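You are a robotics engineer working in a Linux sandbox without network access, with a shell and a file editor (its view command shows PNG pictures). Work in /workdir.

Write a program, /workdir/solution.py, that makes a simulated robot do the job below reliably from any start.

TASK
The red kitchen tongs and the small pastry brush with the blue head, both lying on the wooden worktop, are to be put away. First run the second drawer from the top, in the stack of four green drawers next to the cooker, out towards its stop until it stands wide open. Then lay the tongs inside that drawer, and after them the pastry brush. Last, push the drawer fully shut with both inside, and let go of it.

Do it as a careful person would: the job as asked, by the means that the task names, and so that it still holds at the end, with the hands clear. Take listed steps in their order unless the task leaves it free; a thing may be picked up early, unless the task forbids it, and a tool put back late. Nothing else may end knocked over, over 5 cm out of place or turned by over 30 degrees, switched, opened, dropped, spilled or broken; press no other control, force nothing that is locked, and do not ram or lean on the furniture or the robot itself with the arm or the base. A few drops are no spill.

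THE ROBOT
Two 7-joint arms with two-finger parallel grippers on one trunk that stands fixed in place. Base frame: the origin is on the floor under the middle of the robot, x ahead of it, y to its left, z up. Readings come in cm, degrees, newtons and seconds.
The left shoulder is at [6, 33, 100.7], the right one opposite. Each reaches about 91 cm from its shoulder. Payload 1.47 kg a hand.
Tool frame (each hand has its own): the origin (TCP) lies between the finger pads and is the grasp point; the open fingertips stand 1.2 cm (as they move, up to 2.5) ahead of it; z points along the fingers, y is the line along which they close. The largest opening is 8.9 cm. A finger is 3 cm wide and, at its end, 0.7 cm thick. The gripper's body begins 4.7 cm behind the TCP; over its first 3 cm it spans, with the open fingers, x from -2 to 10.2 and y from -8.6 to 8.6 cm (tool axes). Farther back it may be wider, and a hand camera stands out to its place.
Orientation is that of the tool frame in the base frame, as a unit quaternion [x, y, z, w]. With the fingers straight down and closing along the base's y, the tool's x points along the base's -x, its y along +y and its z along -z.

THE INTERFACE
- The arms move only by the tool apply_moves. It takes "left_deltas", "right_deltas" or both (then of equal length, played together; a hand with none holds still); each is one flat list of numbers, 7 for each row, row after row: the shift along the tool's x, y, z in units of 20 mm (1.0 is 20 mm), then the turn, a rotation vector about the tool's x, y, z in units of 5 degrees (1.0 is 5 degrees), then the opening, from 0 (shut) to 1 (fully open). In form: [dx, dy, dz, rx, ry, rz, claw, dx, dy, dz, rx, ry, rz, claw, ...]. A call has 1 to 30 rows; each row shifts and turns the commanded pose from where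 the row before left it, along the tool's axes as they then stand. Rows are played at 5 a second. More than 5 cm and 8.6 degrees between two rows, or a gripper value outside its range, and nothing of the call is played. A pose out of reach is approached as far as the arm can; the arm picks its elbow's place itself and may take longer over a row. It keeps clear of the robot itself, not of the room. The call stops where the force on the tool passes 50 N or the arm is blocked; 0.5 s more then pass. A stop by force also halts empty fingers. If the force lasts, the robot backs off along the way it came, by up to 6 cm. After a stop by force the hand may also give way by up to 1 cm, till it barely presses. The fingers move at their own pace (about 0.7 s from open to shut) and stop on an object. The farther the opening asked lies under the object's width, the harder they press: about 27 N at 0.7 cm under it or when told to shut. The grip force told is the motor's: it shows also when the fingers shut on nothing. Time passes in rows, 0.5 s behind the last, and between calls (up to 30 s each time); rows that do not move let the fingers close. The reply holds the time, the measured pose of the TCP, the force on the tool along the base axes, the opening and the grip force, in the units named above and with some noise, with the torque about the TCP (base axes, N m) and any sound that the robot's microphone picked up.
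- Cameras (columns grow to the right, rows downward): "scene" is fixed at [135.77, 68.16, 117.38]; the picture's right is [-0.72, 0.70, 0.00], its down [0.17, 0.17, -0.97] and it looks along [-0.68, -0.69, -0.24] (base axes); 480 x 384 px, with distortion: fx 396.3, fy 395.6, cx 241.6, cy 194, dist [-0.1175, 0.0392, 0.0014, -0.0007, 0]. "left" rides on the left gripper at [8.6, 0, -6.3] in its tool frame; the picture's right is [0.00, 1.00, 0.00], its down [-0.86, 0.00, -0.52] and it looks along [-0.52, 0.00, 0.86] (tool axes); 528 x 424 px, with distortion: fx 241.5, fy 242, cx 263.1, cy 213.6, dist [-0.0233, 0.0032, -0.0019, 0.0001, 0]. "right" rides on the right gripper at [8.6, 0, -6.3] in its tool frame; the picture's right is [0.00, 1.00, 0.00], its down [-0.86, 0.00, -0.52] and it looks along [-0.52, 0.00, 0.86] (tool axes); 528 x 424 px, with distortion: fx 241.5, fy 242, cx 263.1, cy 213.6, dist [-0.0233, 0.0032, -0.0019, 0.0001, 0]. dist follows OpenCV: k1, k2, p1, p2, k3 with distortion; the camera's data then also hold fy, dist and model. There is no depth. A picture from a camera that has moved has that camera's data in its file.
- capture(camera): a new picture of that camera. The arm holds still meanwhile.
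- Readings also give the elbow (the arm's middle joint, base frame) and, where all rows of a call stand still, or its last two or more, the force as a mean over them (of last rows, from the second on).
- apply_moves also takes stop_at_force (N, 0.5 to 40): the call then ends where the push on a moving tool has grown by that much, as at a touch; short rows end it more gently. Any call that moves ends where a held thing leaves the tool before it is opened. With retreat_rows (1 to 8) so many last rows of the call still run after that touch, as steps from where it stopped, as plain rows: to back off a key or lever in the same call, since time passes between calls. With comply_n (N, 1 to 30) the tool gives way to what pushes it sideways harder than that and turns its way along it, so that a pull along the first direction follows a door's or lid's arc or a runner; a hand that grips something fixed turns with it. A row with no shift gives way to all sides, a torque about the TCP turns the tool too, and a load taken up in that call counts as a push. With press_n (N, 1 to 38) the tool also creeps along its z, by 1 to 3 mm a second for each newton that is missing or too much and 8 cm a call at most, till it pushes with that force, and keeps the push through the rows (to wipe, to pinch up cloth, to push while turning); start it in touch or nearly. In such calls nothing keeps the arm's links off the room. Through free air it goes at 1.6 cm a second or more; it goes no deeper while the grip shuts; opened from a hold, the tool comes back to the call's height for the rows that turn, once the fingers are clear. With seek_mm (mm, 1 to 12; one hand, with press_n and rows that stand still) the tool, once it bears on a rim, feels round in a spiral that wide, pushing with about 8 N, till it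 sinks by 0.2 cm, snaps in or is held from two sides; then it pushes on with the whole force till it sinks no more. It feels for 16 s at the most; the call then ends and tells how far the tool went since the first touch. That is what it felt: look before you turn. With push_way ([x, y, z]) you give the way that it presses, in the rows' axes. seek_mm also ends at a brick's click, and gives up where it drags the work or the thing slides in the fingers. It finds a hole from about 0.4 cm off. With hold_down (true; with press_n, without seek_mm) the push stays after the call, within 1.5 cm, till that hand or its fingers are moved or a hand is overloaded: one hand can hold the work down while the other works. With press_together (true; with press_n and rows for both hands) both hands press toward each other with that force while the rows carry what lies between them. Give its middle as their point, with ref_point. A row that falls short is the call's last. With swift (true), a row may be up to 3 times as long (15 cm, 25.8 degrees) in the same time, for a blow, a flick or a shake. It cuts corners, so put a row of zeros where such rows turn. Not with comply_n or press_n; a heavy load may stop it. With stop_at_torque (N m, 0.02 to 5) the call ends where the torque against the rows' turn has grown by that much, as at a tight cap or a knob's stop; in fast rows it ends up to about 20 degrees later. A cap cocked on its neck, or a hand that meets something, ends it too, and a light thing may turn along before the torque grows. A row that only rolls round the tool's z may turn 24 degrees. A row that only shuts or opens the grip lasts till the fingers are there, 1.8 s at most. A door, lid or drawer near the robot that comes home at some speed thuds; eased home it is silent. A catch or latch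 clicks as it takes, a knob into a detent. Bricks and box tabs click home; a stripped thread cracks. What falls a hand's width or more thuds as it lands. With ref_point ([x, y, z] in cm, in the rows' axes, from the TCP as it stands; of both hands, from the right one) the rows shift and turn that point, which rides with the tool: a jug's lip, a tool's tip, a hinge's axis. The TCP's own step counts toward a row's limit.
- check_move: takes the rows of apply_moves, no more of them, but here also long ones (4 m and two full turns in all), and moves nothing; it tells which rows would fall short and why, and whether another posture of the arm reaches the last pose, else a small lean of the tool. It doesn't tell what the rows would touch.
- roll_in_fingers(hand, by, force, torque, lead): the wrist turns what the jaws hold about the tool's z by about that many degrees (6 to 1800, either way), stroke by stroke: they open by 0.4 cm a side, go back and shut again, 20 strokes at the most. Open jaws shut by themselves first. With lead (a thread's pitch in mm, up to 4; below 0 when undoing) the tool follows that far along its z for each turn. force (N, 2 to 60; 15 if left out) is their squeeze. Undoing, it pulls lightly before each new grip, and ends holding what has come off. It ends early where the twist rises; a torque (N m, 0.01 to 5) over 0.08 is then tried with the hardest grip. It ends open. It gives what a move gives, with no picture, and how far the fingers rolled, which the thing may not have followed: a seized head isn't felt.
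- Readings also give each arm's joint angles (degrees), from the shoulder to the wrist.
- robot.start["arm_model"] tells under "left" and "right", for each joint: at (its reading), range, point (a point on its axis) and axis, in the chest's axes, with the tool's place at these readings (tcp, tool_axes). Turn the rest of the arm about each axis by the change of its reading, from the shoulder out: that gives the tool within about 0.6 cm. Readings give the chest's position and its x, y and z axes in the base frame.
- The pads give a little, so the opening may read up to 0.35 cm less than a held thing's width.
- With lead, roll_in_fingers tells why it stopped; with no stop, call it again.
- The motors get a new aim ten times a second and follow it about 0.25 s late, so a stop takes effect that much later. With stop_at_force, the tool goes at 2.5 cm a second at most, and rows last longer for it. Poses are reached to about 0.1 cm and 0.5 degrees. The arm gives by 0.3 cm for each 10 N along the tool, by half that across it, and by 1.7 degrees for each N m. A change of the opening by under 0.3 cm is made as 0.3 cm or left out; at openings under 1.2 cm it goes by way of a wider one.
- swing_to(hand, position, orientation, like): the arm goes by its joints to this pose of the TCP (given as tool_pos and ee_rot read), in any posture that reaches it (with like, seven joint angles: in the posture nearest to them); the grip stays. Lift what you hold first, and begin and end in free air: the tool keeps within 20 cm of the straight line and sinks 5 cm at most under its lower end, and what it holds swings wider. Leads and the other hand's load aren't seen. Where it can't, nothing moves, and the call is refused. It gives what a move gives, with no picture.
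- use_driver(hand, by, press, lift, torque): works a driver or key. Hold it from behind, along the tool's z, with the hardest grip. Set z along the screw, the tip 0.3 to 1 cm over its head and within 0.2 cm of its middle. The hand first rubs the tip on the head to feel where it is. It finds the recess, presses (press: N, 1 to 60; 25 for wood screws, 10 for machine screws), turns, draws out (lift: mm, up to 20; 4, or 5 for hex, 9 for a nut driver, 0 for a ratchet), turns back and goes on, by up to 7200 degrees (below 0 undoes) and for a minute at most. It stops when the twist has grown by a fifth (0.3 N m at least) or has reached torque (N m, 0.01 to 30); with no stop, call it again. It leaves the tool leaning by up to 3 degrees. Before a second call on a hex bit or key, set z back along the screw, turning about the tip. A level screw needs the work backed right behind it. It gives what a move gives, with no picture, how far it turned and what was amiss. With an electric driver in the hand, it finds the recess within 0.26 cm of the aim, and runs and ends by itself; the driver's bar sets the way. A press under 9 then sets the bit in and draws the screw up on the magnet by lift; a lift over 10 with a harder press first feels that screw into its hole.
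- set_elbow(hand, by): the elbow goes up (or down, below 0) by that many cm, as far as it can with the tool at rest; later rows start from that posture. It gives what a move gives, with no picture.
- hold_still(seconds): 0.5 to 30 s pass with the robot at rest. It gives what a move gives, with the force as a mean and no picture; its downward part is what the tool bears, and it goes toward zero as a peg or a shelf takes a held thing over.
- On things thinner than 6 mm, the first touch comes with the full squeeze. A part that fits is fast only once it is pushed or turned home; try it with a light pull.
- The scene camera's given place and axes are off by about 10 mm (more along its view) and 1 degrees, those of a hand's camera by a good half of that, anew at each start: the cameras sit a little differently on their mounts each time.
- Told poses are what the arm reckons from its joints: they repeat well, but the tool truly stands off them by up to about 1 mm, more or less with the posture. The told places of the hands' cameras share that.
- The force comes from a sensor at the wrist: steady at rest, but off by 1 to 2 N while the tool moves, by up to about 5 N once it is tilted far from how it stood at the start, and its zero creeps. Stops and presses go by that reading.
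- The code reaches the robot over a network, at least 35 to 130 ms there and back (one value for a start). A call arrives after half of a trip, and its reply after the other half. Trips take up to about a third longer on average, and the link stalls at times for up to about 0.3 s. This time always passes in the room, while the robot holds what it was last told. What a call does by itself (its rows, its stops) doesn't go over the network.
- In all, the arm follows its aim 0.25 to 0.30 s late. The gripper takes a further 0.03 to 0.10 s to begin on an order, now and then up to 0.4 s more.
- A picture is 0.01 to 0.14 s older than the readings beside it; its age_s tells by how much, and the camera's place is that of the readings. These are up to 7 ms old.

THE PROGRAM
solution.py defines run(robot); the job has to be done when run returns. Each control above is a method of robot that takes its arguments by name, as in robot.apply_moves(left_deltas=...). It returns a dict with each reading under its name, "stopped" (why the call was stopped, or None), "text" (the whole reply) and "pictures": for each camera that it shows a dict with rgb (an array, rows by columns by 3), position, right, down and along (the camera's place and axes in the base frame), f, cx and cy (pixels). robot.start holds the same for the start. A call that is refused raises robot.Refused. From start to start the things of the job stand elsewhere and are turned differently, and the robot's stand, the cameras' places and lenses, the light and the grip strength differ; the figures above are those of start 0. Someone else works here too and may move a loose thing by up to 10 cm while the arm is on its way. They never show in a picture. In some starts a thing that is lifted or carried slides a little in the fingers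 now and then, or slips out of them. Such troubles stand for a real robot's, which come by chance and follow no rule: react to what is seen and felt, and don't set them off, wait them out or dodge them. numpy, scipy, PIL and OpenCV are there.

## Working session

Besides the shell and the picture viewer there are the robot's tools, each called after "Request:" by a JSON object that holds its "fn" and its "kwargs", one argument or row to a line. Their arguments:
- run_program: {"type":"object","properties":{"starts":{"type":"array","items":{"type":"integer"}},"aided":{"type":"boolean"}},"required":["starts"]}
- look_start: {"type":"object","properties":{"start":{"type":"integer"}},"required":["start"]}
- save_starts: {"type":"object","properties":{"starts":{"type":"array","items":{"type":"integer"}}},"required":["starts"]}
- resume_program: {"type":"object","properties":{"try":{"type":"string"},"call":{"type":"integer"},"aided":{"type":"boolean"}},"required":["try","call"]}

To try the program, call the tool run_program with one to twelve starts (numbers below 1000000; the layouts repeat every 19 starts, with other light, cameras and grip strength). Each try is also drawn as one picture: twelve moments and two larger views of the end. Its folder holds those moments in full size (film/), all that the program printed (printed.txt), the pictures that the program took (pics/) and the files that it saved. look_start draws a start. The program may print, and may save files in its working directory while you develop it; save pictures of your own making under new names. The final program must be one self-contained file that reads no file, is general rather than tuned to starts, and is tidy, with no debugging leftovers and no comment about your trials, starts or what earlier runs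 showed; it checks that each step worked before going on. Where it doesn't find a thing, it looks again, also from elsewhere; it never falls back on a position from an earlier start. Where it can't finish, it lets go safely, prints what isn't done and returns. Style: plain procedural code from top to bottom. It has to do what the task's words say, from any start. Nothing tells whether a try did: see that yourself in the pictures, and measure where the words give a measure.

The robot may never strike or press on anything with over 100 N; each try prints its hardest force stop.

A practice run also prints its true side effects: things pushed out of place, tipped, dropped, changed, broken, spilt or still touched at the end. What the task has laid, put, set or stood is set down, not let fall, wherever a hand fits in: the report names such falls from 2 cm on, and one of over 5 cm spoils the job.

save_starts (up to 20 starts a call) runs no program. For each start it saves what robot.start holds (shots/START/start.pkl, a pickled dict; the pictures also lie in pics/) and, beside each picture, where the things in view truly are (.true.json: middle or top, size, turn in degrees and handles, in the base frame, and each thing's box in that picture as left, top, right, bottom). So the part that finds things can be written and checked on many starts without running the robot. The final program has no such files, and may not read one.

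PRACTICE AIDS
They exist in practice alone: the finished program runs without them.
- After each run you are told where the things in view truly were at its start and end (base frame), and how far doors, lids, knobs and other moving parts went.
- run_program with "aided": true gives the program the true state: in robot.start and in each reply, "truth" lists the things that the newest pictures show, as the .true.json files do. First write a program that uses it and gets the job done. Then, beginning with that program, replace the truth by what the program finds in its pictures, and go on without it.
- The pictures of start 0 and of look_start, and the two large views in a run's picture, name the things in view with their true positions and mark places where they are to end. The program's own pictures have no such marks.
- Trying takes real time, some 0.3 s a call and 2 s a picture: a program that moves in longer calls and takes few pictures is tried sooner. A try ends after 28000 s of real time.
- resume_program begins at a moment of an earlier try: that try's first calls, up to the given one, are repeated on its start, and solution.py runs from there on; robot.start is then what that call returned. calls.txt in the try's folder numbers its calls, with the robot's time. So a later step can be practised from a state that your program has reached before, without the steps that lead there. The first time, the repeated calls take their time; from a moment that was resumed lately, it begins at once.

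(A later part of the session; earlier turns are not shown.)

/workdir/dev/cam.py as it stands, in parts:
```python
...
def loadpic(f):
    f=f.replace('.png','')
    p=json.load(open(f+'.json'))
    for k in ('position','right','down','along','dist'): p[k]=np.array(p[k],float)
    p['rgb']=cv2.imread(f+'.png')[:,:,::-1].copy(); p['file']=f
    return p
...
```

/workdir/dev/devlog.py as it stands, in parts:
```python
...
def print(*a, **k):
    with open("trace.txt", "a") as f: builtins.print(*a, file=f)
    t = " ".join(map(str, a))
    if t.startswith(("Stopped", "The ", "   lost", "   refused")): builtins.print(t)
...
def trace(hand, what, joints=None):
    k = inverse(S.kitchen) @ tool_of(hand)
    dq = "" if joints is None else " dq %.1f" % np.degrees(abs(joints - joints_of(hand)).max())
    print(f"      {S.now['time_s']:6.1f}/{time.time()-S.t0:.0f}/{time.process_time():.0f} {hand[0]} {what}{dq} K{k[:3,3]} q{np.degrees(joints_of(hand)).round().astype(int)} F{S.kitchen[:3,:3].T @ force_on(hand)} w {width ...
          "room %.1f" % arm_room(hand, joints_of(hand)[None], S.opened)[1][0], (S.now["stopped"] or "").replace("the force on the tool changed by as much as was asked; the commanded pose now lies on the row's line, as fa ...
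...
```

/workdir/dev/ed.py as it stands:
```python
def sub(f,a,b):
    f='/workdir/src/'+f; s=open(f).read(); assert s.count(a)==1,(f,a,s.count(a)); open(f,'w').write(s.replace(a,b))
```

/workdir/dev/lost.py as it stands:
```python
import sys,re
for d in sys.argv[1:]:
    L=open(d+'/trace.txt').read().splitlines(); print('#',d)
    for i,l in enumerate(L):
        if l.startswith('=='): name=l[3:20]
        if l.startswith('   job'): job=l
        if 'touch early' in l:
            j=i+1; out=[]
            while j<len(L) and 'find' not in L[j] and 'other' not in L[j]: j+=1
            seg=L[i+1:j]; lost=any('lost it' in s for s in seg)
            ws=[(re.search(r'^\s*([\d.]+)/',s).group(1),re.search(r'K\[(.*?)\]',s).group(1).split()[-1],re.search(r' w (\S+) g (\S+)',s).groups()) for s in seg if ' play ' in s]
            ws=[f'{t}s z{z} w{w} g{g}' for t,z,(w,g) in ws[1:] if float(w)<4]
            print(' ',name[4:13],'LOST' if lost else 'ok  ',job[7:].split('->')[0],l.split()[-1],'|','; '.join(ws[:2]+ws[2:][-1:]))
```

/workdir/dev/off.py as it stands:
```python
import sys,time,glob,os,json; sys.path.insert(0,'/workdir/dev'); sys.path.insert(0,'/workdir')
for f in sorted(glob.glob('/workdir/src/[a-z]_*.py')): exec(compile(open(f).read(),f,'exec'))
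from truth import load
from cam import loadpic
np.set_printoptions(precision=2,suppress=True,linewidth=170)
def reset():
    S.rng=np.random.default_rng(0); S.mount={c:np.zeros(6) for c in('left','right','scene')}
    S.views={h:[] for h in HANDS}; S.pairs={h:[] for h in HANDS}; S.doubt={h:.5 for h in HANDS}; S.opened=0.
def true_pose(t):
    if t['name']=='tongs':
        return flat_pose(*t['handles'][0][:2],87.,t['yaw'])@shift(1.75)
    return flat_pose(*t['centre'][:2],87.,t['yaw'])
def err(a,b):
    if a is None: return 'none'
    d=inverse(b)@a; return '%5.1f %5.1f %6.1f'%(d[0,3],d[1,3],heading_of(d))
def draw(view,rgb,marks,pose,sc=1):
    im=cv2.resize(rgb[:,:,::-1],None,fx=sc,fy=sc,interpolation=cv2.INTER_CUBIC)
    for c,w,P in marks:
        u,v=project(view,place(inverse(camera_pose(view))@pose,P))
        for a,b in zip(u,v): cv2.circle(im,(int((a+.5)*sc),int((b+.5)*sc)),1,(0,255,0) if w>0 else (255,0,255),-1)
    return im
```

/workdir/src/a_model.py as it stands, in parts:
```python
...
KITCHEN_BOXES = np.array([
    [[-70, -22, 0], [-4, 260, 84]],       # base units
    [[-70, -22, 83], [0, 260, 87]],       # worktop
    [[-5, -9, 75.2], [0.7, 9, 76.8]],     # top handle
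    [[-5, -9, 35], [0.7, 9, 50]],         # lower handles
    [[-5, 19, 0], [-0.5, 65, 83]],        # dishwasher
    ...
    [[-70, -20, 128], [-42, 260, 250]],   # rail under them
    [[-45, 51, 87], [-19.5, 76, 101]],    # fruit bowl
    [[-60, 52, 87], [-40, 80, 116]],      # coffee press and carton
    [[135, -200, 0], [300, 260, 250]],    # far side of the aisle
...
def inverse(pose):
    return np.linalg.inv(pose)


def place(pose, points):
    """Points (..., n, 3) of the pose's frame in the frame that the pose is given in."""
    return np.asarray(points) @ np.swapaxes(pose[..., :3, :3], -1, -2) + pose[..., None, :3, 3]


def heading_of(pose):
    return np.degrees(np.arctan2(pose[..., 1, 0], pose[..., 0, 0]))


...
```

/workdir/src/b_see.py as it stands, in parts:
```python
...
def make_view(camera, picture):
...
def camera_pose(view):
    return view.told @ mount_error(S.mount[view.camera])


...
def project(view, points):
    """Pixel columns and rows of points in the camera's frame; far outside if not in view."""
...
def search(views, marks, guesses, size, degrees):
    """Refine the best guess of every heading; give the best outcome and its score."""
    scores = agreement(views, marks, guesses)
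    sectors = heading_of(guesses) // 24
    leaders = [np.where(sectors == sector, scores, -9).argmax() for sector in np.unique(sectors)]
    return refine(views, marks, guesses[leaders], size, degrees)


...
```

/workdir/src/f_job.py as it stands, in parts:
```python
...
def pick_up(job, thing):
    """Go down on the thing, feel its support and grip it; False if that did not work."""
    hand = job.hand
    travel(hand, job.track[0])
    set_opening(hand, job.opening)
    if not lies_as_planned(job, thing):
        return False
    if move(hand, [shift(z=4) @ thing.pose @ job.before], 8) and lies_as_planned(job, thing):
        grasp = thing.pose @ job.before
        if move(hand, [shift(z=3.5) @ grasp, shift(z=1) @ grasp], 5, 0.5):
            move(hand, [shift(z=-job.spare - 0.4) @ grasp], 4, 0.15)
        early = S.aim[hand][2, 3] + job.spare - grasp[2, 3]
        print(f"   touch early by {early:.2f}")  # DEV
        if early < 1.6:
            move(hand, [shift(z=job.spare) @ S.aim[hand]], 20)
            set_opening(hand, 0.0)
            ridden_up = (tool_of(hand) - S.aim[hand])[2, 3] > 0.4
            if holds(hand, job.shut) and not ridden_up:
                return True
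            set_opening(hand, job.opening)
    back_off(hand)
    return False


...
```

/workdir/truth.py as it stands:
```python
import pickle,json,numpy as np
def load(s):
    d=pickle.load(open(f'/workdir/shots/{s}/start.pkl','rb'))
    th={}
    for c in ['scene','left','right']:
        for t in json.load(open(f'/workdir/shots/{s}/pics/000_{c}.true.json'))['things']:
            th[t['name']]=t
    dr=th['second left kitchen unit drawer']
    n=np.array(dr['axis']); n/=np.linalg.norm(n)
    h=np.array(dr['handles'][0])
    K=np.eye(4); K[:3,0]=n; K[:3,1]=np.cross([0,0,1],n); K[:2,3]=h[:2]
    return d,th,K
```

Request:
{"fn": "run_program", "kwargs": {
  "starts": [4,34,7,1,9,10,16,17],
  "aided": true
}}

```text
start 4: the program ran to its end; ended at 285 s after 110 calls; force stops 0; side effects: none; picture: runs/013_start4/film.png
truly, at the start (base frame, cm): second left kitchen unit drawer middle [42.5, -78.2, 61.0], slid to 0.0 (shut 0.0, open 45.5); tongs middle [56.1, -91.8, 88.5], turned -69.0 degrees; pastry brush middle [14.7, -88.7, 87.6], turned -130.0 degrees; dishwasher program dial middle [8.7, -55.5, 75.1], turned to 0.0 degrees (shut 0.0, open 240.0); lemon middle [-18.4, -83.9, 94.7], turned 124.0 degrees
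truly, at the end (base frame, cm): second left kitchen unit drawer middle [42.5, -78.2, 61.0], slid to 0.0 (shut 0.0, open 45.5); dishwasher program dial middle [8.7, -55.5, 75.1], turned to 0.0 degrees (shut 0.0, open 240.0)
truly, parts that move: second left kitchen unit drawer slides from 0 (shut) to 455 (open) mm: 0 at the start, 0 to 455 on the way, 0 at the end; dishwasher program dial turns from 0 (shut) to 240 (open) degrees: 0 at the start, 0 to 0 on the way, 0 at the end; cooker front right knob turns from 180 (shut) to 0 (open) degrees: 180 at the start, 180 to 180 on the way, 180 at the end; cooker back right knob turns from 180 (shut) to 0 (open) degrees: 180 at the start, 180 to 180 on the way, 180 at the end; dishwasher power button slides from 0 (shut) to 2 (open) mm: -0 at the start, -0 to -0 on the way, -0 at the end; top left kitchen unit drawer slides from 0 (shut) to 455 (open) mm: 0 at the start, 0 to 0 on the way, 0 at the end; oven temperature knob turns from 0 (shut) to 260 (open) degrees: -0 at the start, -0 to -0 on the way, -0 at the end; third left kitchen unit drawer slides from 0 (shut) to 455 (open) mm: 0 at the start, 0 to 0 on the way, 0 at the end
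The tongs and the pastry brush are in the drawer, and the drawer is shut.

start 34: the program ran to its end; ended at 352 s after 161 calls; force stops 0; side effects: none; picture: runs/013_start34/film.png
truly, at the start (base frame, cm): second left kitchen unit drawer middle [71.2, -46.5, 61.0], slid to 0.0 (shut 0.0, open 45.5); tongs middle [84.1, -47.3, 88.5], turned -20.0 degrees; pastry brush middle [76.2, -73.3, 87.6], turned -95.0 degrees; dishwasher program dial middle [31.2, -54.3, 75.1], turned to 0.0 degrees (shut 0.0, open 240.0)
truly, at the end (base frame, cm): second left kitchen unit drawer middle [71.2, -46.5, 61.0], slid to -0.0 (shut 0.0, open 45.5); dishwasher program dial middle [31.2, -54.3, 75.1], turned to 0.0 degrees (shut 0.0, open 240.0); dishwasher power button middle [38.9, -47.8, 74.5], slid to -0.0 (shut 0.0, open 0.2)
truly, parts that move: second left kitchen unit drawer slides from 0 (shut) to 455 (open) mm: 0 at the start, 0 to 386.2 on the way, -0 at the end; dishwasher program dial turns from 0 (shut) to 240 (open) degrees: 0 at the start, 0 to 0 on the way, 0 at the end; dishwasher power button slides from 0 (shut) to 2 (open) mm: -0 at the start, -0 to -0 on the way, -0 at the end; oven function knob turns from 0 (shut) to 90 (open) degrees: -0 at the start, -0 to -0 on the way, -0 at the end; oven temperature knob turns from 0 (shut) to 260 (open) degrees: -0 at the start, -0 to -0 on the way, -0 at the end; cooker front right knob turns from 180 (shut) to 0 (open) degrees: 180 at the start, 180 to 180 on the way, 180 at the end; cooker back right knob turns from 180 (shut) to 0 (open) degrees: 180 at the start, 180 to 180 on the way, 180 at the end; cooker back left knob turns from 180 (shut) to 0 (open) degrees: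 180 at the start, 180 to 180 on the way, 180 at the end
   lost it
   lost it
The tongs and the pastry brush are in the drawer, and the drawer is shut.

start 7: the program ran to its end; ended at 300 s after 127 calls; force stops 0; side effects: none; picture: runs/013_start7/film.png
truly, at the start (base frame, cm): second left kitchen unit drawer middle [88.9, 21.7, 61.0], slid to 0.0 (shut 0.0, open 45.5); tongs middle [66.2, 26.4, 88.5], turned -135.0 degrees; pastry brush middle [76.4, 21.9, 87.6], turned 56.0 degrees; cooker front right knob middle [50.4, 25.9, 78.7], turned to 180.0 degrees (shut 180.0, open 0.0); cooker back right knob middle [44.7, 31.6, 78.7], turned to 180.0 degrees (shut 180.0, open 0.0); oven temperature knob middle [38.4, 38.0, 78.7], turned to -0.0 degrees (shut 0.0, open 260.0); hood fan switch middle [59.3, 41.6, 137.1], slid to 0.0 (shut 0.0, open 3.6)
truly, at the end (base frame, cm): second left kitchen unit drawer middle [88.9, 21.7, 61.0], slid to 0.0 (shut 0.0, open 45.5); tongs middle [87.8, 24.4, 60.7], turned -145.0 degrees; pastry brush middle [92.6, 17.3, 59.8], turned 29.0 degrees; oven function knob middle [32.0, 44.3, 78.7], turned to -0.0 degrees (shut 0.0, open 90.0); cooker back left knob middle [25.6, 50.7, 78.7], turned to 180.0 degrees (shut 180.0, open 0.0); oven temperature knob middle [38.4, 38.0, 78.7], turned to -0.0 degrees (shut 0.0, open 260.0); cooker front left knob middle [20.0, 56.3, 78.7], turned to 180.0 degrees (shut 180.0, open 0.0); cooker back right knob middle [44.7, 31.6, 78.7], turned to 180.0 degrees (shut 180.0, open 0.0); cooker front right knob middle [50.4, 25.9, 78.7], turned to 180.0 degrees (shut 180.0, open 0.0); hood fan switch middle [59.3, 41.6, 137.1], slid to 0.0 (shut 0.0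, open 3.6); hood visor middle [60.6, 59.9, 137.3], slid to 11.5 (shut 0.0, open 11.5)
truly, parts that move: second left kitchen unit drawer slides from 0 (shut) to 455 (open) mm: 0 at the start, 0 to 455 on the way, 0 at the end; cooker front right knob turns from 180 (shut) to 0 (open) degrees: 180 at the start, 180 to 180 on the way, 180 at the end; cooker back right knob turns from 180 (shut) to 0 (open) degrees: 180 at the start, 180 to 180 on the way, 180 at the end; oven temperature knob turns from 0 (shut) to 260 (open) degrees: -0 at the start, -0 to -0 on the way, -0 at the end; hood fan switch slides from 0 (shut) to 36 (open) mm: 0 at the start, 0 to 0 on the way, 0 at the end; oven function knob turns from 0 (shut) to 90 (open) degrees: -0 at the start, -0 to -0 on the way, -0 at the end; cooker back left knob turns from 180 (shut) to 0 (open) degrees: 180 at the start, 180 to 180 on the way, 180 at the end; hood visor slides from 0 (shut) to 115 (open) mm: 115 at the start, 115 to 115 on the way, 115 at the end
The tongs and the pastry brush are in the drawer, and the drawer is shut.

start 1: the program ran to its end; ended at 279 s after 124 calls; force stops 0; side effects: none; picture: runs/013_start1/film.png
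truly, at the start (base frame, cm): second left kitchen unit drawer middle [85.4, -25.3, 61.0], slid to 0.0 (shut 0.0, open 45.5); tongs middle [81.6, -11.3, 88.5], turned -75.0 degrees; pastry brush middle [62.8, -33.8, 87.6], turned 35.0 degrees
truly, at the end (base frame, cm): second left kitchen unit drawer middle [85.4, -25.3, 61.0], slid to 0.0 (shut 0.0, open 45.5); lemon middle [46.3, -72.4, 94.7], turned 169.0 degrees; clementine middle [43.6, -71.7, 89.8], turned 135.0 degrees; clementine middle [49.2, -72.7, 89.7], turned 136.0 degrees; fruit bowl middle [46.0, -75.7, 90.9], turned 135.0 degrees; pepper middle [46.2, -79.5, 91.2], turned 164.0 degrees; banana middle [53.0, -76.9, 94.2], turned 175.0 degrees; dishwasher program dial middle [45.4, -33.1, 75.1], turned to 0.0 degrees (shut 0.0, open 240.0)
truly, parts that move: second left kitchen unit drawer slides from 0 (shut) to 455 (open) mm: 0 at the start, 0 to 455 on the way, 0 at the end; dishwasher start button slides from 0 (shut) to 2 (open) mm: -0 at the start, -0 to -0 on the way, -0 at the end; dishwasher program dial turns from 0 (shut) to 240 (open) degrees: 0 at the start, 0 to 0 on the way, 0 at the end; top left kitchen unit drawer slides from 0 (shut) to 455 (open) mm: 0 at the start, 0 to 0 on the way, 0 at the end; cooker front right knob turns from 180 (shut) to 0 (open) degrees: 180 at the start, 180 to 180 on the way, 180 at the end; dishwasher power button slides from 0 (shut) to 2 (open) mm: -0 at the start, -0 to -0 on the way, -0 at the end; cooker back right knob turns from 180 (shut) to 0 (open) degrees: 180 at the start, 180 to 180 on the way, 180 at the end; third left kitchen unit drawer slides from 0 (shut) to 455 (open) mm: 0 at the start, 0 to 0 on the way, 0 at the end
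The tongs and the pastry brush are in the drawer, and the drawer is shut.

start 9: the program ran to its end; ended at 309 s after 131 calls; force stops 0; side effects: none; picture: runs/013_start9/film.png
truly, at the start (base frame, cm): second left kitchen unit drawer middle [85.4, -25.3, 61.0], slid to 0.0 (shut 0.0, open 45.5); tongs middle [82.1, -11.9, 88.5], turned -7.0 degrees; pastry brush middle [54.8, -39.4, 87.6], turned 14.0 degrees; dishwasher program dial middle [45.4, -33.1, 75.1], turned to 0.0 degrees (shut 0.0, open 240.0); dishwasher power button middle [53.1, -26.6, 74.5], slid to -0.0 (shut 0.0, open 0.2)
truly, at the end (base frame, cm): second left kitchen unit drawer middle [85.4, -25.3, 61.0], slid to 0.0 (shut 0.0, open 45.5); lemon middle [46.3, -72.4, 94.7], turned 169.0 degrees; clementine middle [43.6, -71.7, 89.8], turned 135.0 degrees; clementine middle [49.2, -72.7, 89.7], turned 136.0 degrees; fruit bowl middle [46.0, -75.7, 90.9], turned 135.0 degrees; pepper middle [46.2, -79.5, 91.2], turned 164.0 degrees; banana middle [53.0, -76.9, 94.2], turned 175.0 degrees; dishwasher program dial middle [45.4, -33.1, 75.1], turned to 0.0 degrees (shut 0.0, open 240.0)
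truly, parts that move: second left kitchen unit drawer slides from 0 (shut) to 455 (open) mm: 0 at the start, 0 to 455 on the way, 0 at the end; dishwasher program dial turns from 0 (shut) to 240 (open) degrees: 0 at the start, 0 to 0 on the way, 0 at the end; dishwasher power button slides from 0 (shut) to 2 (open) mm: -0 at the start, -0 to -0 on the way, -0 at the end; dishwasher start button slides from 0 (shut) to 2 (open) mm: -0 at the start, -0 to -0 on the way, -0 at the end; cooker front right knob turns from 180 (shut) to 0 (open) degrees: 180 at the start, 180 to 180 on the way, 180 at the end; top left kitchen unit drawer slides from 0 (shut) to 455 (open) mm: 0 at the start, 0 to 0 on the way, 0 at the end; cooker back right knob turns from 180 (shut) to 0 (open) degrees: 180 at the start, 180 to 180 on the way, 180 at the end; oven temperature knob turns from 0 (shut) to 260 (open) degrees: -0 at the start, -0 to -0 on the way, -0 at the end
The tongs and the pastry brush are in the drawer, and the drawer is shut.

start 10: the program ran to its end; ended at 267 s after 110 calls; force stops 0; side effects: none; picture: runs/013_start10/film.png
truly, at the start (base frame, cm): second left kitchen unit drawer middle [88.9, -28.8, 61.0], slid to 0.0 (shut 0.0, open 45.5); tongs middle [82.9, -22.7, 88.5], turned -55.0 degrees; pastry brush middle [69.2, -48.1, 87.6], turned 142.0 degrees; dishwasher program dial middle [48.9, -36.6, 75.1], turned to 0.0 degrees (shut 0.0, open 240.0); dishwasher power button middle [56.6, -30.2, 74.5], slid to -0.0 (shut 0.0, open 0.2); dishwasher start button middle [31.9, -54.9, 74.5], slid to -0.0 (shut 0.0, open 0.2)
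truly, at the end (base frame, cm): second left kitchen unit drawer middle [88.9, -28.8, 61.0], slid to 0.0 (shut 0.0, open 45.5); dishwasher start button middle [31.9, -54.9, 74.5], slid to -0.0 (shut 0.0, open 0.2); lemon middle [49.9, -75.9, 94.7], turned 169.0 degrees; clementine middle [47.1, -75.2, 89.8], turned 135.0 degrees; dishwasher program dial middle [48.9, -36.6, 75.1], turned to 0.0 degrees (shut 0.0, open 240.0); clementine middle [52.8, -76.2, 89.7], turned 136.0 degrees; fruit bowl middle [49.5, -79.2, 90.9], turned 135.0 degrees
truly, parts that move: second left kitchen unit drawer slides from 0 (shut) to 455 (open) mm: 0 at the start, 0 to 455 on the way, 0 at the end; dishwasher program dial turns from 0 (shut) to 240 (open) degrees: 0 at the start, 0 to 0 on the way, 0 at the end; dishwasher power button slides from 0 (shut) to 2 (open) mm: -0 at the start, -0 to -0 on the way, -0 at the end; dishwasher start button slides from 0 (shut) to 2 (open) mm: -0 at the start, -0 to -0 on the way, -0 at the end; cooker front right knob turns from 180 (shut) to 0 (open) degrees: 180 at the start, 180 to 180 on the way, 180 at the end; top left kitchen unit drawer slides from 0 (shut) to 455 (open) mm: 0 at the start, 0 to 0 on the way, 0 at the end; cooker back right knob turns from 180 (shut) to 0 (open) degrees: 180 at the start, 180 to 180 on the way, 180 at the end; third left kitchen unit drawer slides from 0 (shut) to 455 (open) mm: 0 at the start, 0 to 0 on the way, 0 at the end
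The tongs and the pastry brush are in the drawer, and the drawer is shut.

start 16: the program ran to its end; ended at 327 s after 144 calls; force stops 0; side effects: none; picture: runs/013_start16/film.png
truly, at the start (base frame, cm): second left kitchen unit drawer middle [85.4, -25.3, 61.0], slid to 0.0 (shut 0.0, open 45.5); tongs middle [80.2, -19.8, 88.5], turned -18.0 degrees; pastry brush middle [51.9, -50.8, 87.6], turned 146.0 degrees; dishwasher program dial middle [45.4, -33.1, 75.1], turned to 0.0 degrees (shut 0.0, open 240.0); dishwasher power button middle [53.1, -26.6, 74.5], slid to -0.0 (shut 0.0, open 0.2)
truly, at the end (base frame, cm): second left kitchen unit drawer middle [85.4, -25.3, 61.0], slid to 0.0 (shut 0.0, open 45.5); lemon middle [46.3, -72.4, 94.7], turned 169.0 degrees; clementine middle [43.6, -71.7, 89.8], turned 135.0 degrees; clementine middle [49.2, -72.7, 89.7], turned 136.0 degrees; fruit bowl middle [46.0, -75.7, 90.9], turned 135.0 degrees; pepper middle [46.2, -79.5, 91.2], turned 164.0 degrees; banana middle [53.0, -76.9, 94.2], turned 175.0 degrees; dishwasher program dial middle [45.4, -33.1, 75.1], turned to 0.0 degrees (shut 0.0, open 240.0)
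truly, parts that move: second left kitchen unit drawer slides from 0 (shut) to 455 (open) mm: 0 at the start, 0 to 455 on the way, 0 at the end; dishwasher program dial turns from 0 (shut) to 240 (open) degrees: 0 at the start, 0 to 0 on the way, 0 at the end; dishwasher power button slides from 0 (shut) to 2 (open) mm: -0 at the start, -0 to -0 on the way, -0 at the end; dishwasher start button slides from 0 (shut) to 2 (open) mm: -0 at the start, -0 to -0 on the way, -0 at the end; cooker front right knob turns from 180 (shut) to 0 (open) degrees: 180 at the start, 180 to 180 on the way, 180 at the end; cooker back right knob turns from 180 (shut) to 0 (open) degrees: 180 at the start, 180 to 180 on the way, 180 at the end; top left kitchen unit drawer slides from 0 (shut) to 455 (open) mm: 0 at the start, 0 to 0 on the way, 0 at the end; third left kitchen unit drawer slides from 0 (shut) to 455 (open) mm: 0 at the start, 0 to 0 on the way, 0 at the end
The tongs and the pastry brush are in the drawer, and the drawer is shut.

start 17: the program ran to its end; ended at 249 s after 105 calls; force stops 0; side effects: none; picture: runs/013_start17/film.png
truly, at the start (base frame, cm): second left kitchen unit drawer middle [88.9, -28.8, 61.0], slid to 0.0 (shut 0.0, open 45.5); tongs middle [84.2, -20.3, 88.5], turned 140.0 degrees; pastry brush middle [60.5, -34.6, 87.6], turned -179.0 degrees
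truly, at the end (base frame, cm): second left kitchen unit drawer middle [88.9, -28.8, 61.0], slid to 0.0 (shut 0.0, open 45.5); dishwasher start button middle [31.9, -54.9, 74.5], slid to -0.0 (shut 0.0, open 0.2); lemon middle [49.9, -75.9, 94.7], turned 169.0 degrees; clementine middle [47.1, -75.2, 89.8], turned 135.0 degrees; dishwasher program dial middle [48.9, -36.6, 75.1], turned to 0.0 degrees (shut 0.0, open 240.0); clementine middle [52.8, -76.2, 89.7], turned 136.0 degrees; fruit bowl middle [49.5, -79.2, 90.9], turned 135.0 degrees
truly, parts that move: second left kitchen unit drawer slides from 0 (shut) to 455 (open) mm: 0 at the start, 0 to 455 on the way, 0 at the end; dishwasher start button slides from 0 (shut) to 2 (open) mm: -0 at the start, -0 to -0 on the way, -0 at the end; dishwasher program dial turns from 0 (shut) to 240 (open) degrees: 0 at the start, 0 to 0 on the way, 0 at the end; dishwasher power button slides from 0 (shut) to 2 (open) mm: -0 at the start, -0 to -0 on the way, -0 at the end; cooker front right knob turns from 180 (shut) to 0 (open) degrees: 180 at the start, 180 to 180 on the way, 180 at the end; top left kitchen unit drawer slides from 0 (shut) to 455 (open) mm: 0 at the start, 0 to 0 on the way, 0 at the end; cooker back right knob turns from 180 (shut) to 0 (open) degrees: 180 at the start, 180 to 180 on the way, 180 at the end; third left kitchen unit drawer slides from 0 (shut) to 455 (open) mm: 0 at the start, 0 to 0 on the way, 0 at the end
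The tongs and the pastry brush are in the drawer, and the drawer is shut.
```

```bash
cd /workdir; python dev/lost.py runs/013_* | cut -c1-200; cat > dev/health.py <<'E'
import sys,re,numpy as np
for d in sys.argv[1:]:
    L=open(d+'/trace.txt').read().splitlines()
    rooms=[float(m.group(1)) for l in L if (m:=re.search(r'room (-?[\d.]+)',l))]
    dq=[float(m.group(1)) for l in L if (m:=re.search(r'dq ([\d.]+)',l))]
    q=np.array([[int(x) for x in m.group(1).split()] for l in L if (m:=re.search(r' q\[(.*?)\]',l))])
    sw=[l for l in L if 'swing' in l and 'stopped' in l]
    odd=[l for l in L if 'stopped' in l and 'GUARD' not in l and 'left the tool' not in l]
    kit=[l for l in L if 'kitchen stack' in l]
    fi=[re.search(r'find (tongs|pastry brush) ([\d.]+)',l).groups() for l in L if l.startswith('   find')]
    ne=[float(re.search(r'near \D+([\d.]+)',l).group(1)) for l in L if l.startswith('   near')]
    dr=[' '.join(re.findall(r'-?[\d.]+\d',l)) for l in L if 'drawer seen' in l]
    print(d[5:], 'room %.1f dq %.0f j4min %d'%(min(rooms),max(dq),q[:,3].min()),'stack',[l.split()[2] for l in kit],kit[-1].split('err')[-1] if 'err' in kit[-1] else '','| find',' '.join(a[0]+b for a,b in fi),'| near',ne,'| dr',dr, 'SW' if sw else '', odd[:1] or '')
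E
python dev/health.py runs/013_* | tr -d "'"
```

```text
# runs/013_start1
  the tongs ok   right cost 3.2 at 0,0 tilt 19 roll -18 skew 3 open 7.4 spare 0.37  -0.04 | 106.9s z90.5 w1.27 g26.9; 108.9s z93.9 w1.27 g27.2; 138.0s z62.7 w1.27 g27.5
  the pastr ok   right cost 1.6 at 6,0 tilt 6 roll -0 skew 1 open 6.7 spare 0.50  0.02 | 170.2s z89.6 w3.64 g27.8; 172.2s z93.1 w3.64 g27.6; 205.0s z61.8 w3.64 g28.1
# runs/013_start10
  the tongs ok   right cost 1.6 at 0,0 tilt 25 roll -10 skew 3 open 7.6 spare 0.57  0.04 | 97.9s z90.6 w1.24 g24.9; 100.0s z93.9 w1.24 g24.8; 131.2s z62.8 w1.24 g24.8
  the pastr ok   right cost 0.8 at 6,0 tilt 6 roll 1 skew 1 open 6.7 spare 0.48  0.03 | 168.5s z89.7 w3.6 g25.0; 170.5s z93.2 w3.6 g25.4; 209.1s z61.9 w3.6 g24.9
# runs/013_start16
  the tongs ok   right cost 1.3 at 0,0 tilt 17 roll -4 skew 0 open 7.4 spare 0.81  -0.02 | 126.3s z90.1 w1.29 g27.9; 128.3s z93.7 w1.29 g28.1; 159.9s z62.7 w1.29 g27.7
  the pastr ok   right cost 2.4 at 6,0 tilt 4 roll -0 skew 3 open 6.8 spare 0.51  -0.02 | 211.1s z89.6 w3.6 g27.1; 213.1s z93. w3.6 g27.3; 255.8s z61.9 w3.6 g27.7
# runs/013_start17
  the tongs ok   right cost 2.3 at 0,0 tilt 37 roll -9 skew 7 open 7.9 spare 0.59  -0.40 | 90.7s z90.3 w1.24 g28.2; 92.8s z94. w1.24 g28.1; 123.9s z62.4 w1.24 g27.4
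  the pastr ok   right cost 1.5 at 6,0 tilt 0 roll -0 skew 2 open 6.7 spare 0.50  0.07 | 150.8s z89.5 w3.64 g28.2; 152.8s z93. w3.64 g27.4; 188.6s z61.7 w3.64 g28.7
# runs/013_start34
  the tongs LOST right cost 3.9 at 0,0 tilt 23 roll 3 skew 2 open 7.5 spare 0.87  -0.40 | 91.0s z90. w1.23 g26.6; 93.1s z93.7 w1.23 g26.9; 121.7s z76.8 w0.0 g20.5
  the pastr ok   right cost 6.8 at 5,0 tilt 49 roll -1 skew 18 open 8.0 spare 0.55  -0.40 | 153.9s z89.8 w3.87 g28.0
  the pastr ok   right cost 7.5 at 6,0 tilt 43 roll -4 skew 24 open 8.2 spare 0.53  -0.02 | 
  the pastr LOST right cost 2.1 at 6,0 tilt 5 roll 1 skew 0 open 6.7 spare 0.47  0.02 | 230.7s z89.6 w3.6 g27.7; 232.7s z93.1 w3.6 g27.3; 235.2s z93. w0.0 g19.3
  the pastr ok   right cost 2.1 at 6,0 tilt 3 roll 1 skew 1 open 6.7 spare 0.48  -0.00 | 259.2s z89.6 w3.6 g27.8; 261.2s z93. w3.6 g27.8; 295.1s z61.8 w3.6 g28.1
# runs/013_start4
  the tongs ok   right cost 0.9 at 0,0 tilt 21 roll 4 skew 1 open 7.4 spare 0.80  -0.02 | 95.0s z90.2 w1.24 g26.0; 97.1s z93.7 w1.24 g25.3; 137.4s z62.4 w1.24 g25.7
  the pastr ok   right cost 3.7 at 6,0 tilt 16 roll 1 skew 0 open 6.8 spare 0.48  0.01 | 182.1s z89.8 w3.6 g27.7; 184.2s z93.2 w3.6 g27.6; 224.0s z62. w3.6 g27.4
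# runs/013_start7
  the tongs ok   left cost 0.7 at 0,0 tilt 4 roll 1 skew 2 open 7.3 spare 0.96  -0.01 | 123.9s z89.8 w1.27 g26.3; 126.0s z93.3 w1.27 g26.0; 158.5s z62.1 w1.27 g25.3
  the pastr ok   left cost 3.9 at 6,0 tilt 26 roll 4 skew 0 open 6.9 spare 0.39  0.02 | 197.1s z90. w3.65 g28.0; 199.1s z93.5 w3.65 g28.1; 233.0s z62.3 w3.6 g28.1
# runs/013_start9
  the tongs ok   right cost 1.5 at 0,0 tilt 21 roll -4 skew 2 open 7.5 spare 0.80  -0.02 | 126.4s z90.3 w1.29 g23.3; 128.5s z93.8 w1.29 g23.8; 159.0s z62.5 w1.29 g23.2
  the pastr ok   right cost 2.0 at 6,0 tilt 3 roll -1 skew 1 open 6.7 spare 0.47  -0.01 | 193.4s z89.6 w3.63 g24.9; 195.5s z93. w3.63 g25.0; 231.8s z61.8 w3.63 g24.6
013_start1 room 6.9 dq 5 j4min 47 stack [1.43, 1.42, 1.40]  [-0.1 0.0 0.0] 0.1 | find t0.94 t0.97 p1.09 p0.88 | near [0.81, 0.79, 1.06, 1.11] | dr [45.5 0.56 45.6, -0.4 0.63 -0.0]  
013_start10 room 2.2 dq 5 j4min 52 stack [1.29, 1.29, 1.31, 1.32, 1.24]  [-0.0 -0.1 0.0] -0.1 | find t0.85 t0.80 p1.13 p1.06 | near [0.94, 0.95, 0.97, 0.94] | dr [45.7 0.72 45.5, 0.0 0.69 -0.1]  
013_start16 room 8.0 dq 10 j4min 63 stack [1.50, 1.44, 1.44, 1.41, 1.39]  [0.1 0.0 0.0] 0.2 | find t0.94 t0.91 p1.06 p1.04 p1.05 | near [0.9, 0.8, 0.91, 0.04, 0.89, 0.9] | dr [45.7 0.72 45.4, 0.2 0.74 0.0]  
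013_start17 room 2.0 dq 10 j4min 53 stack [1.20, 1.13, 1.24, 1.31]  [-0.0 -0.0 0.0] -0.0 | find t0.88 t0.87 p1.11 p0.96 | near [0.93, 0.67, 0.98, 0.95] | dr [45.6 0.79 45.5, 0.0 0.77 -0.0]  
013_start34 room 2.0 dq 4 j4min 45 stack [1.54, 1.43, 1.38]  [-0.3 0.1 0.0] -0.2 | find t0.94 t0.91 p1.11 p1.08 p1.13 p1.15 p1.06 | near [0.96, 0.89, 1.16, 0.91, 1.16, 0.93, 0.95, 0.94, 0.93, 0.94] | dr [39.1 0.41 38.5, 0.2 0.44 0.3]  
013_start4 room 3.5 dq 12 j4min 59 stack [1.26, 1.23, 1.26]  [-0.0 -0.0 0.0] 0.1 | find t0.73 t0.96 t0.87 p1.10 p0.99 | near [0.94, 0.93, 0.9, 0.9] | dr [45.6 0.66 45.5, -0.2 0.72 0.0]  
013_start7 room 8.0 dq 6 j4min 39 stack [1.32, 1.36, 1.35, 1.36, 1.38]  [0.0 -0.1 0.0] -0.0 | find t0.99 t0.90 p1.14 p0.90 | near [0.75, 0.62, 1.18, 0.96] | dr [45.6 0.70 45.5, -0.2 0.72 -0.1]  
013_start9 room 6.8 dq 6 j4min 47 stack [1.32, 1.33, 1.33, 1.33]  [-0.2 0.1 0.0] 0.1 | find t0.82 t0.87 p1.06 p1.10 | near [0.92, 0.89, 1.08, 1.07] | dr [45.9 0.63 45.6, 0.1 0.67 0.2]  
```

```bash
cd /workdir && f() { cut -c1-190 | sed 's/{.*//; s/stopped in row/row/; s/(right hand)//; s/\/[0-9]*\/[0-9]* / /'; }; grep -v "rival" runs/013_start34/trace.txt | grep -B2 -A6 "touch early" | sed -n '11,29p' | f; echo; grep -B1 -A1 "room 2\.[0-2]" runs/013_start1[07]/trace.txt runs/013_start34/trace.txt -h | f
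```

```text
       148.3 r play K[-48.4  18.5  90.8] q[-24  63  -2  46 -49  48  79] F[ 0.4 -0.8  0.8] w 8.01 g 0.1 room 11.5 
       151.7 r play K[-48.4  18.5  89.2] q[-24  64  -2  46 -50  47  80] F[ 0.9 -1.   3.6] w 8.01 g 0.7 room 10.0 
   touch early by -0.40
       152.5 r play K[-48.4  18.5  89.4] q[-24  64  -2  46 -49  47  80] F[ 0.7 -0.8  0.4] w 8.01 g 0.1 room 10.1 
       153.9 r play K[-48.4  18.6  89.8] q[-24  63  -2  47 -50  47  80] F[ 2.3 -0.2  3.7] w 3.87 g 28.0 room 10.4 
       155.0 r play K[-48.4  18.5  89.5] q[-24  64  -2  46 -50  47  80] F[ 0.9 -0.7  0. ] w 7.95 g 0.0 room 10.1 
       160.0 r play K[-43.9  15.9  98. ] q[-20  48  -2  60 -49  51  81] F[ 0.6 -0.8  0. ] w 7.95 g 0.1 room 16.2 
       162.1 r swing dq 0.6 K[-40.8  20.2  94.3] q[-31  44   2  64 -17  54  14] F[ 0.1 -0.2  0. ] w 7.95 g 0.0 room 13.8 
       164.2 r swing dq 0.5 K[-38.5  20.3  95.6] q[-40  40   6  68  16  57 -54] F[-0.1 -0.   0.2] w 7.95 g 0.0 room 12.6 
--
       180.4 r play K[-49.   19.6  91. ] q[-22  60 -15  51 -22  38  62] F[ 0.4 -0.8  0.6] w 8.28 g 0.1 room 11.7 
       183.9 r play K[-49.   19.6  89.4] q[-21  61 -16  52 -22  37  62] F[ 0.6 -0.7  1.2] w 8.28 g 0.3 room 10.3 row 13 : GUARD
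   touch early by -0.02
       184.7 r play K[-49.   19.6  89.9] q[-22  61 -16  52 -22  37  62] F[ 0.4 -0.6 -0.1] w 8.28 g 0.1 room 10.7 
       186.4 r play K[-49.   19.6  90. ] q[-22  61 -16  52 -22  37  62] F[ 0.7 -0.4  2.6] w 4.32 g 27.5 room 10.7 
       188.3 r play K[-49.   19.6  93.5] q[-22  59 -15  50 -21  40  60] F[ 0.6 -0.8 -0.4] w 4.32 g 27.6 room 14.1 
       198.8 r play K[-27.5  23.3  92.9] q[  9  31 -35  96 -31  57 109] F[ 0.7 -0.6 -0.3] w 4.32 g 27.3 room 17.6 
       200.0 r play K[-27.5  23.3  91.4] q[  8  32 -34  97 -31  55 110] F[ 0.7 -0.8  0. ] w 4.32 g 27.1 room 16.2 
       203.1 r play K[-27.5  23.2  90.1] q[  8  34 -34  98 -31  54 110] F[ 0.6 -0.5  0.4] w 4.32 g 27.1 room 14.9 row 13 : GUARD

        69.5 r play K[46.2  0.  63.2] q[ 72  77  -1  56 -44  69  50] F[ 0.3 -0.3 -0.8] w 3.12 g 0.1 room 4.9 
        72.2 r play K[49.6  0.6 66.8] q[ 75  74   0  56 -43  74  49] F[ 0.1 -0.4 -0.5] w 3.12 g 0.1 room 2.2 
   drawer seen at 45.7 score 0.72, felt 45.5
--
       221.6 r swing dq 1.4 K[42.  -4.8 75.7] q[ 66  63   3  63 -53  72  59] F[ 0.2 -0.5 -1. ] w 8.88 g 0.0 room 7.1 
       222.7 r swing dq 1.3 K[49.8  0.7 66.6] q[ 67  73  15  59 -59  76  54] F[ 0.4 -0.6 -0.6] w 8.88 g 0.1 room 2.2 
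       224.2 r play K[49.8  0.7 66.6] q[ 67  73  15  59 -59  76  54] F[ 0.2 -0.5 -0.7] w 3.08 g 0.1 room 2.2 
       227.4 r play K[46.5 -0.2 63. ] q[ 65  76  13  58 -60  72  55] F[ 0.6 -0.1 -1. ] w 3.08 g 0.2 room 4.9 
--
        65.5 r play K[46.2 -0.  63.1] q[ 72  77  -2  57 -44  68  48] F[-0.3  0.1 -0.4] w 3.11 g 0.1 room 4.6 
        68.1 r play K[49.7  0.6 66.7] q[ 75  74  -1  56 -43  73  48] F[-0.1  0.1 -0.6] w 3.11 g 0.0 room 2.0 
   drawer seen at 45.6 score 0.79, felt 45.5
--
       204.3 r swing dq 0.6 K[49.3 -6.9 73.9] q[ 57  60  16  69 -56  54 -99] F[-0.1  0.4  0.2] w 8.87 g 0.1 room 8.8 
       205.6 r swing dq 2.5 K[49.6  1.  66.6] q[  67   72   14   61  -58   75 -125] F[-0.6  0.3 -0.4] w 8.87 g 0.2 room 2.1 
       207.2 r play K[49.7  1.1 66.5] q[  68   72   14   61  -58   75 -125] F[-0.4  0.5  0. ] w 3.08 g 0.1 room 2.0 
       210.4 r play K[46.4  0.3 63. ] q[  65   75   12   61  -60   71 -124] F[-0.1 -0.   0.1] w 3.08 g 0.0 room 4.8 
--
       292.0 r play K[ 9.1 -5.5 63. ] q[ -1  44  14 121 -41  18 -71] F[ 0.1 -0.1 -0.4] w 3.6 g 27.6 room 2.4 
       295.1 r play K[ 9.  -5.7 61.8] q[ -1  47  13 119 -41  17 -71] F[0.2 0.2 0.4] w 3.6 g 28.1 room 2.0 row 13 : GUARD
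       296.3 r play K[ 9.1 -5.6 61.8] q[  0  46  13 119 -42  18 -70] F[-0.1 -0.  -0.1] w 6.72 g 0.0 room 2.2 
       301.2 r play K[ 9.5 -5.6 72.8] q[ -9  29  25 126 -31  29 -78] F[0.1 0.1 0.1] w 6.72 g 0.1 room 7.9 
```

```bash
cd /workdir && python - <<'E'
exec(open('/workdir/dev/ed.py').read())
sub('f_job.py',"-job.spare - 0.4)","-job.spare - 0.9)")
sub('a_model.py',"""    [[-45, 51, 87], [-19.5, 76, 101]],    # fruit bowl
""","""    [[-44.5, 58.5, 87], [-19.5, 68.5, 99]],  # fruit bowl
    [[-41.5, 54, 87], [-22.5, 73, 101]],
    [[-37, 51, 87], [-27, 76, 99]],
""")
E
grep -h "fruit bowl\|banana\|'lemon'\|pepper\|coffee press'\|carton\|milk" -o shots/4/pics/*.true.json | sort | uniq -c
python - <<'E'
exec(open('/workdir/dev/off.py').read())
seen={}
for s in range(19):
    d,th,K=load(s)
    for f in glob.glob(f'/workdir/shots/{s}/pics/*.true.json'):
        j=json.load(open(f))
        for t in (j if isinstance(j,list) else j.get('things',j)):
            if 'size' in t and t['name'] not in('tongs','pastry brush'):
                k=place(inverse(K),[t['centre']])[0].round(); key=(t['name'],tuple(k[:2]//4))
                seen.setdefault(key,(k,t['size'],round(t['yaw']-heading_of(K)),t.get('foot_top_z')))
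for k,v in seen.items(): print(k[0],*v)
E
for d in runs/01[03]_*; do echo -n "$d: "; awk '/open the second/,/drawer seen/' $d/trace.txt | grep play | sed -n '4,7p' | sed 's/.*F\[ *\([-0-9.]*\).*/\1/' | tr '\n' ' '; grep -c GUARD <(awk '/open the second/,/drawer seen/' $d/trace.txt); done
```

```text
lemon [-30.  61.  95.] [6.6, 6.6, 9.6] 34 [90.1, 99.3]
runs/010_start13: -1.3 -1.1 -2.3 -1.7 2
runs/010_start14: -3.5 -3.4 -2.8 -3. 2
runs/010_start3: -3.4 -2.6 -2.9 -2.3 2
runs/010_start34: -1.3 -2.4 -2.8 -2.5 0
runs/010_start4: 1.1 -3.3 -2.5 -3. 2
runs/010_start5: -3.1 -3.5 -2.5 -2.9 2
runs/010_start6: -3.5 -3. -3.6 -3.7 2
runs/010_start7: -4.4 -4.7 -4.5 -5.1 2
runs/013_start1: -3.3 -2.9 -3. -2.6 2
runs/013_start10: -1.1 -2.7 -3. -3.6 2
runs/013_start16: -3.4 -2.3 -3.1 -3.3 2
runs/013_start17: 0.1 -3.3 -2.5 -3. 2
runs/013_start34: -2.8 -2.4 -2.8 -2.5 0
runs/013_start4: 0.6 -2.6 -2.5 -2.6 2
runs/013_start7: -5.1 -5.1 -4.4 -4.4 2
runs/013_start9: -3.3 -3.1 -2.5 -2.5 2
```

```bash
cd /workdir && cat > dev/t14.py <<'E'
exec(open('/workdir/dev/off.py').read())
import itertools
reset(); s=int(sys.argv[1]); d,th,K=load(s)
def edges(b):
    c=np.array(list(itertools.product(*zip(b[0],b[1]))),float)
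    return [(c[i],c[j]) for i in range(8) for j in range(i) if (c[i]!=c[j]).sum()==1]
best=[]
for f in sorted(glob.glob(sys.argv[2]+'/pics/*.png')):
    pic=loadpic(f); cam=f.split('_')[-1].split('.')[0]; v=make_view(cam,pic)
    P=place(inverse(camera_pose(v))@K,[[-32,63.5,92]]); u,w=project(v,P)
    if 40<u[0]<480 and 40<w[0]<380: best.append((np.linalg.norm(P),f,v,pic))
best.sort(key=lambda b:b[0]); ims=[]
for _,f,v,pic in (best[0],best[min(3,len(best)-1)]):
    print(f); im=cv2.resize(pic['rgb'][:,:,::-1],None,fx=2,fy=2,interpolation=cv2.INTER_CUBIC)
    for b,col in zip(KITCHEN_BOXES[12:16],((0,0,255),(0,255,0),(255,0,0),(0,255,255))):
        for a,c in edges(b):
            u,w=project(v,place(inverse(camera_pose(v))@K,np.linspace(a,c,25)))
            for x,y in zip(u,w): cv2.circle(im,(int((x+.5)*2),int((y+.5)*2)),1,col,-1)
    ims.append(cv2.resize(im,(850,680)))
cv2.imwrite('v.jpg',np.hstack(ims))
E
python dev/t14.py 16 runs/013_start16
```

```text
runs/013_start16/pics/007_right.png
runs/013_start16/pics/005_scene.png
```

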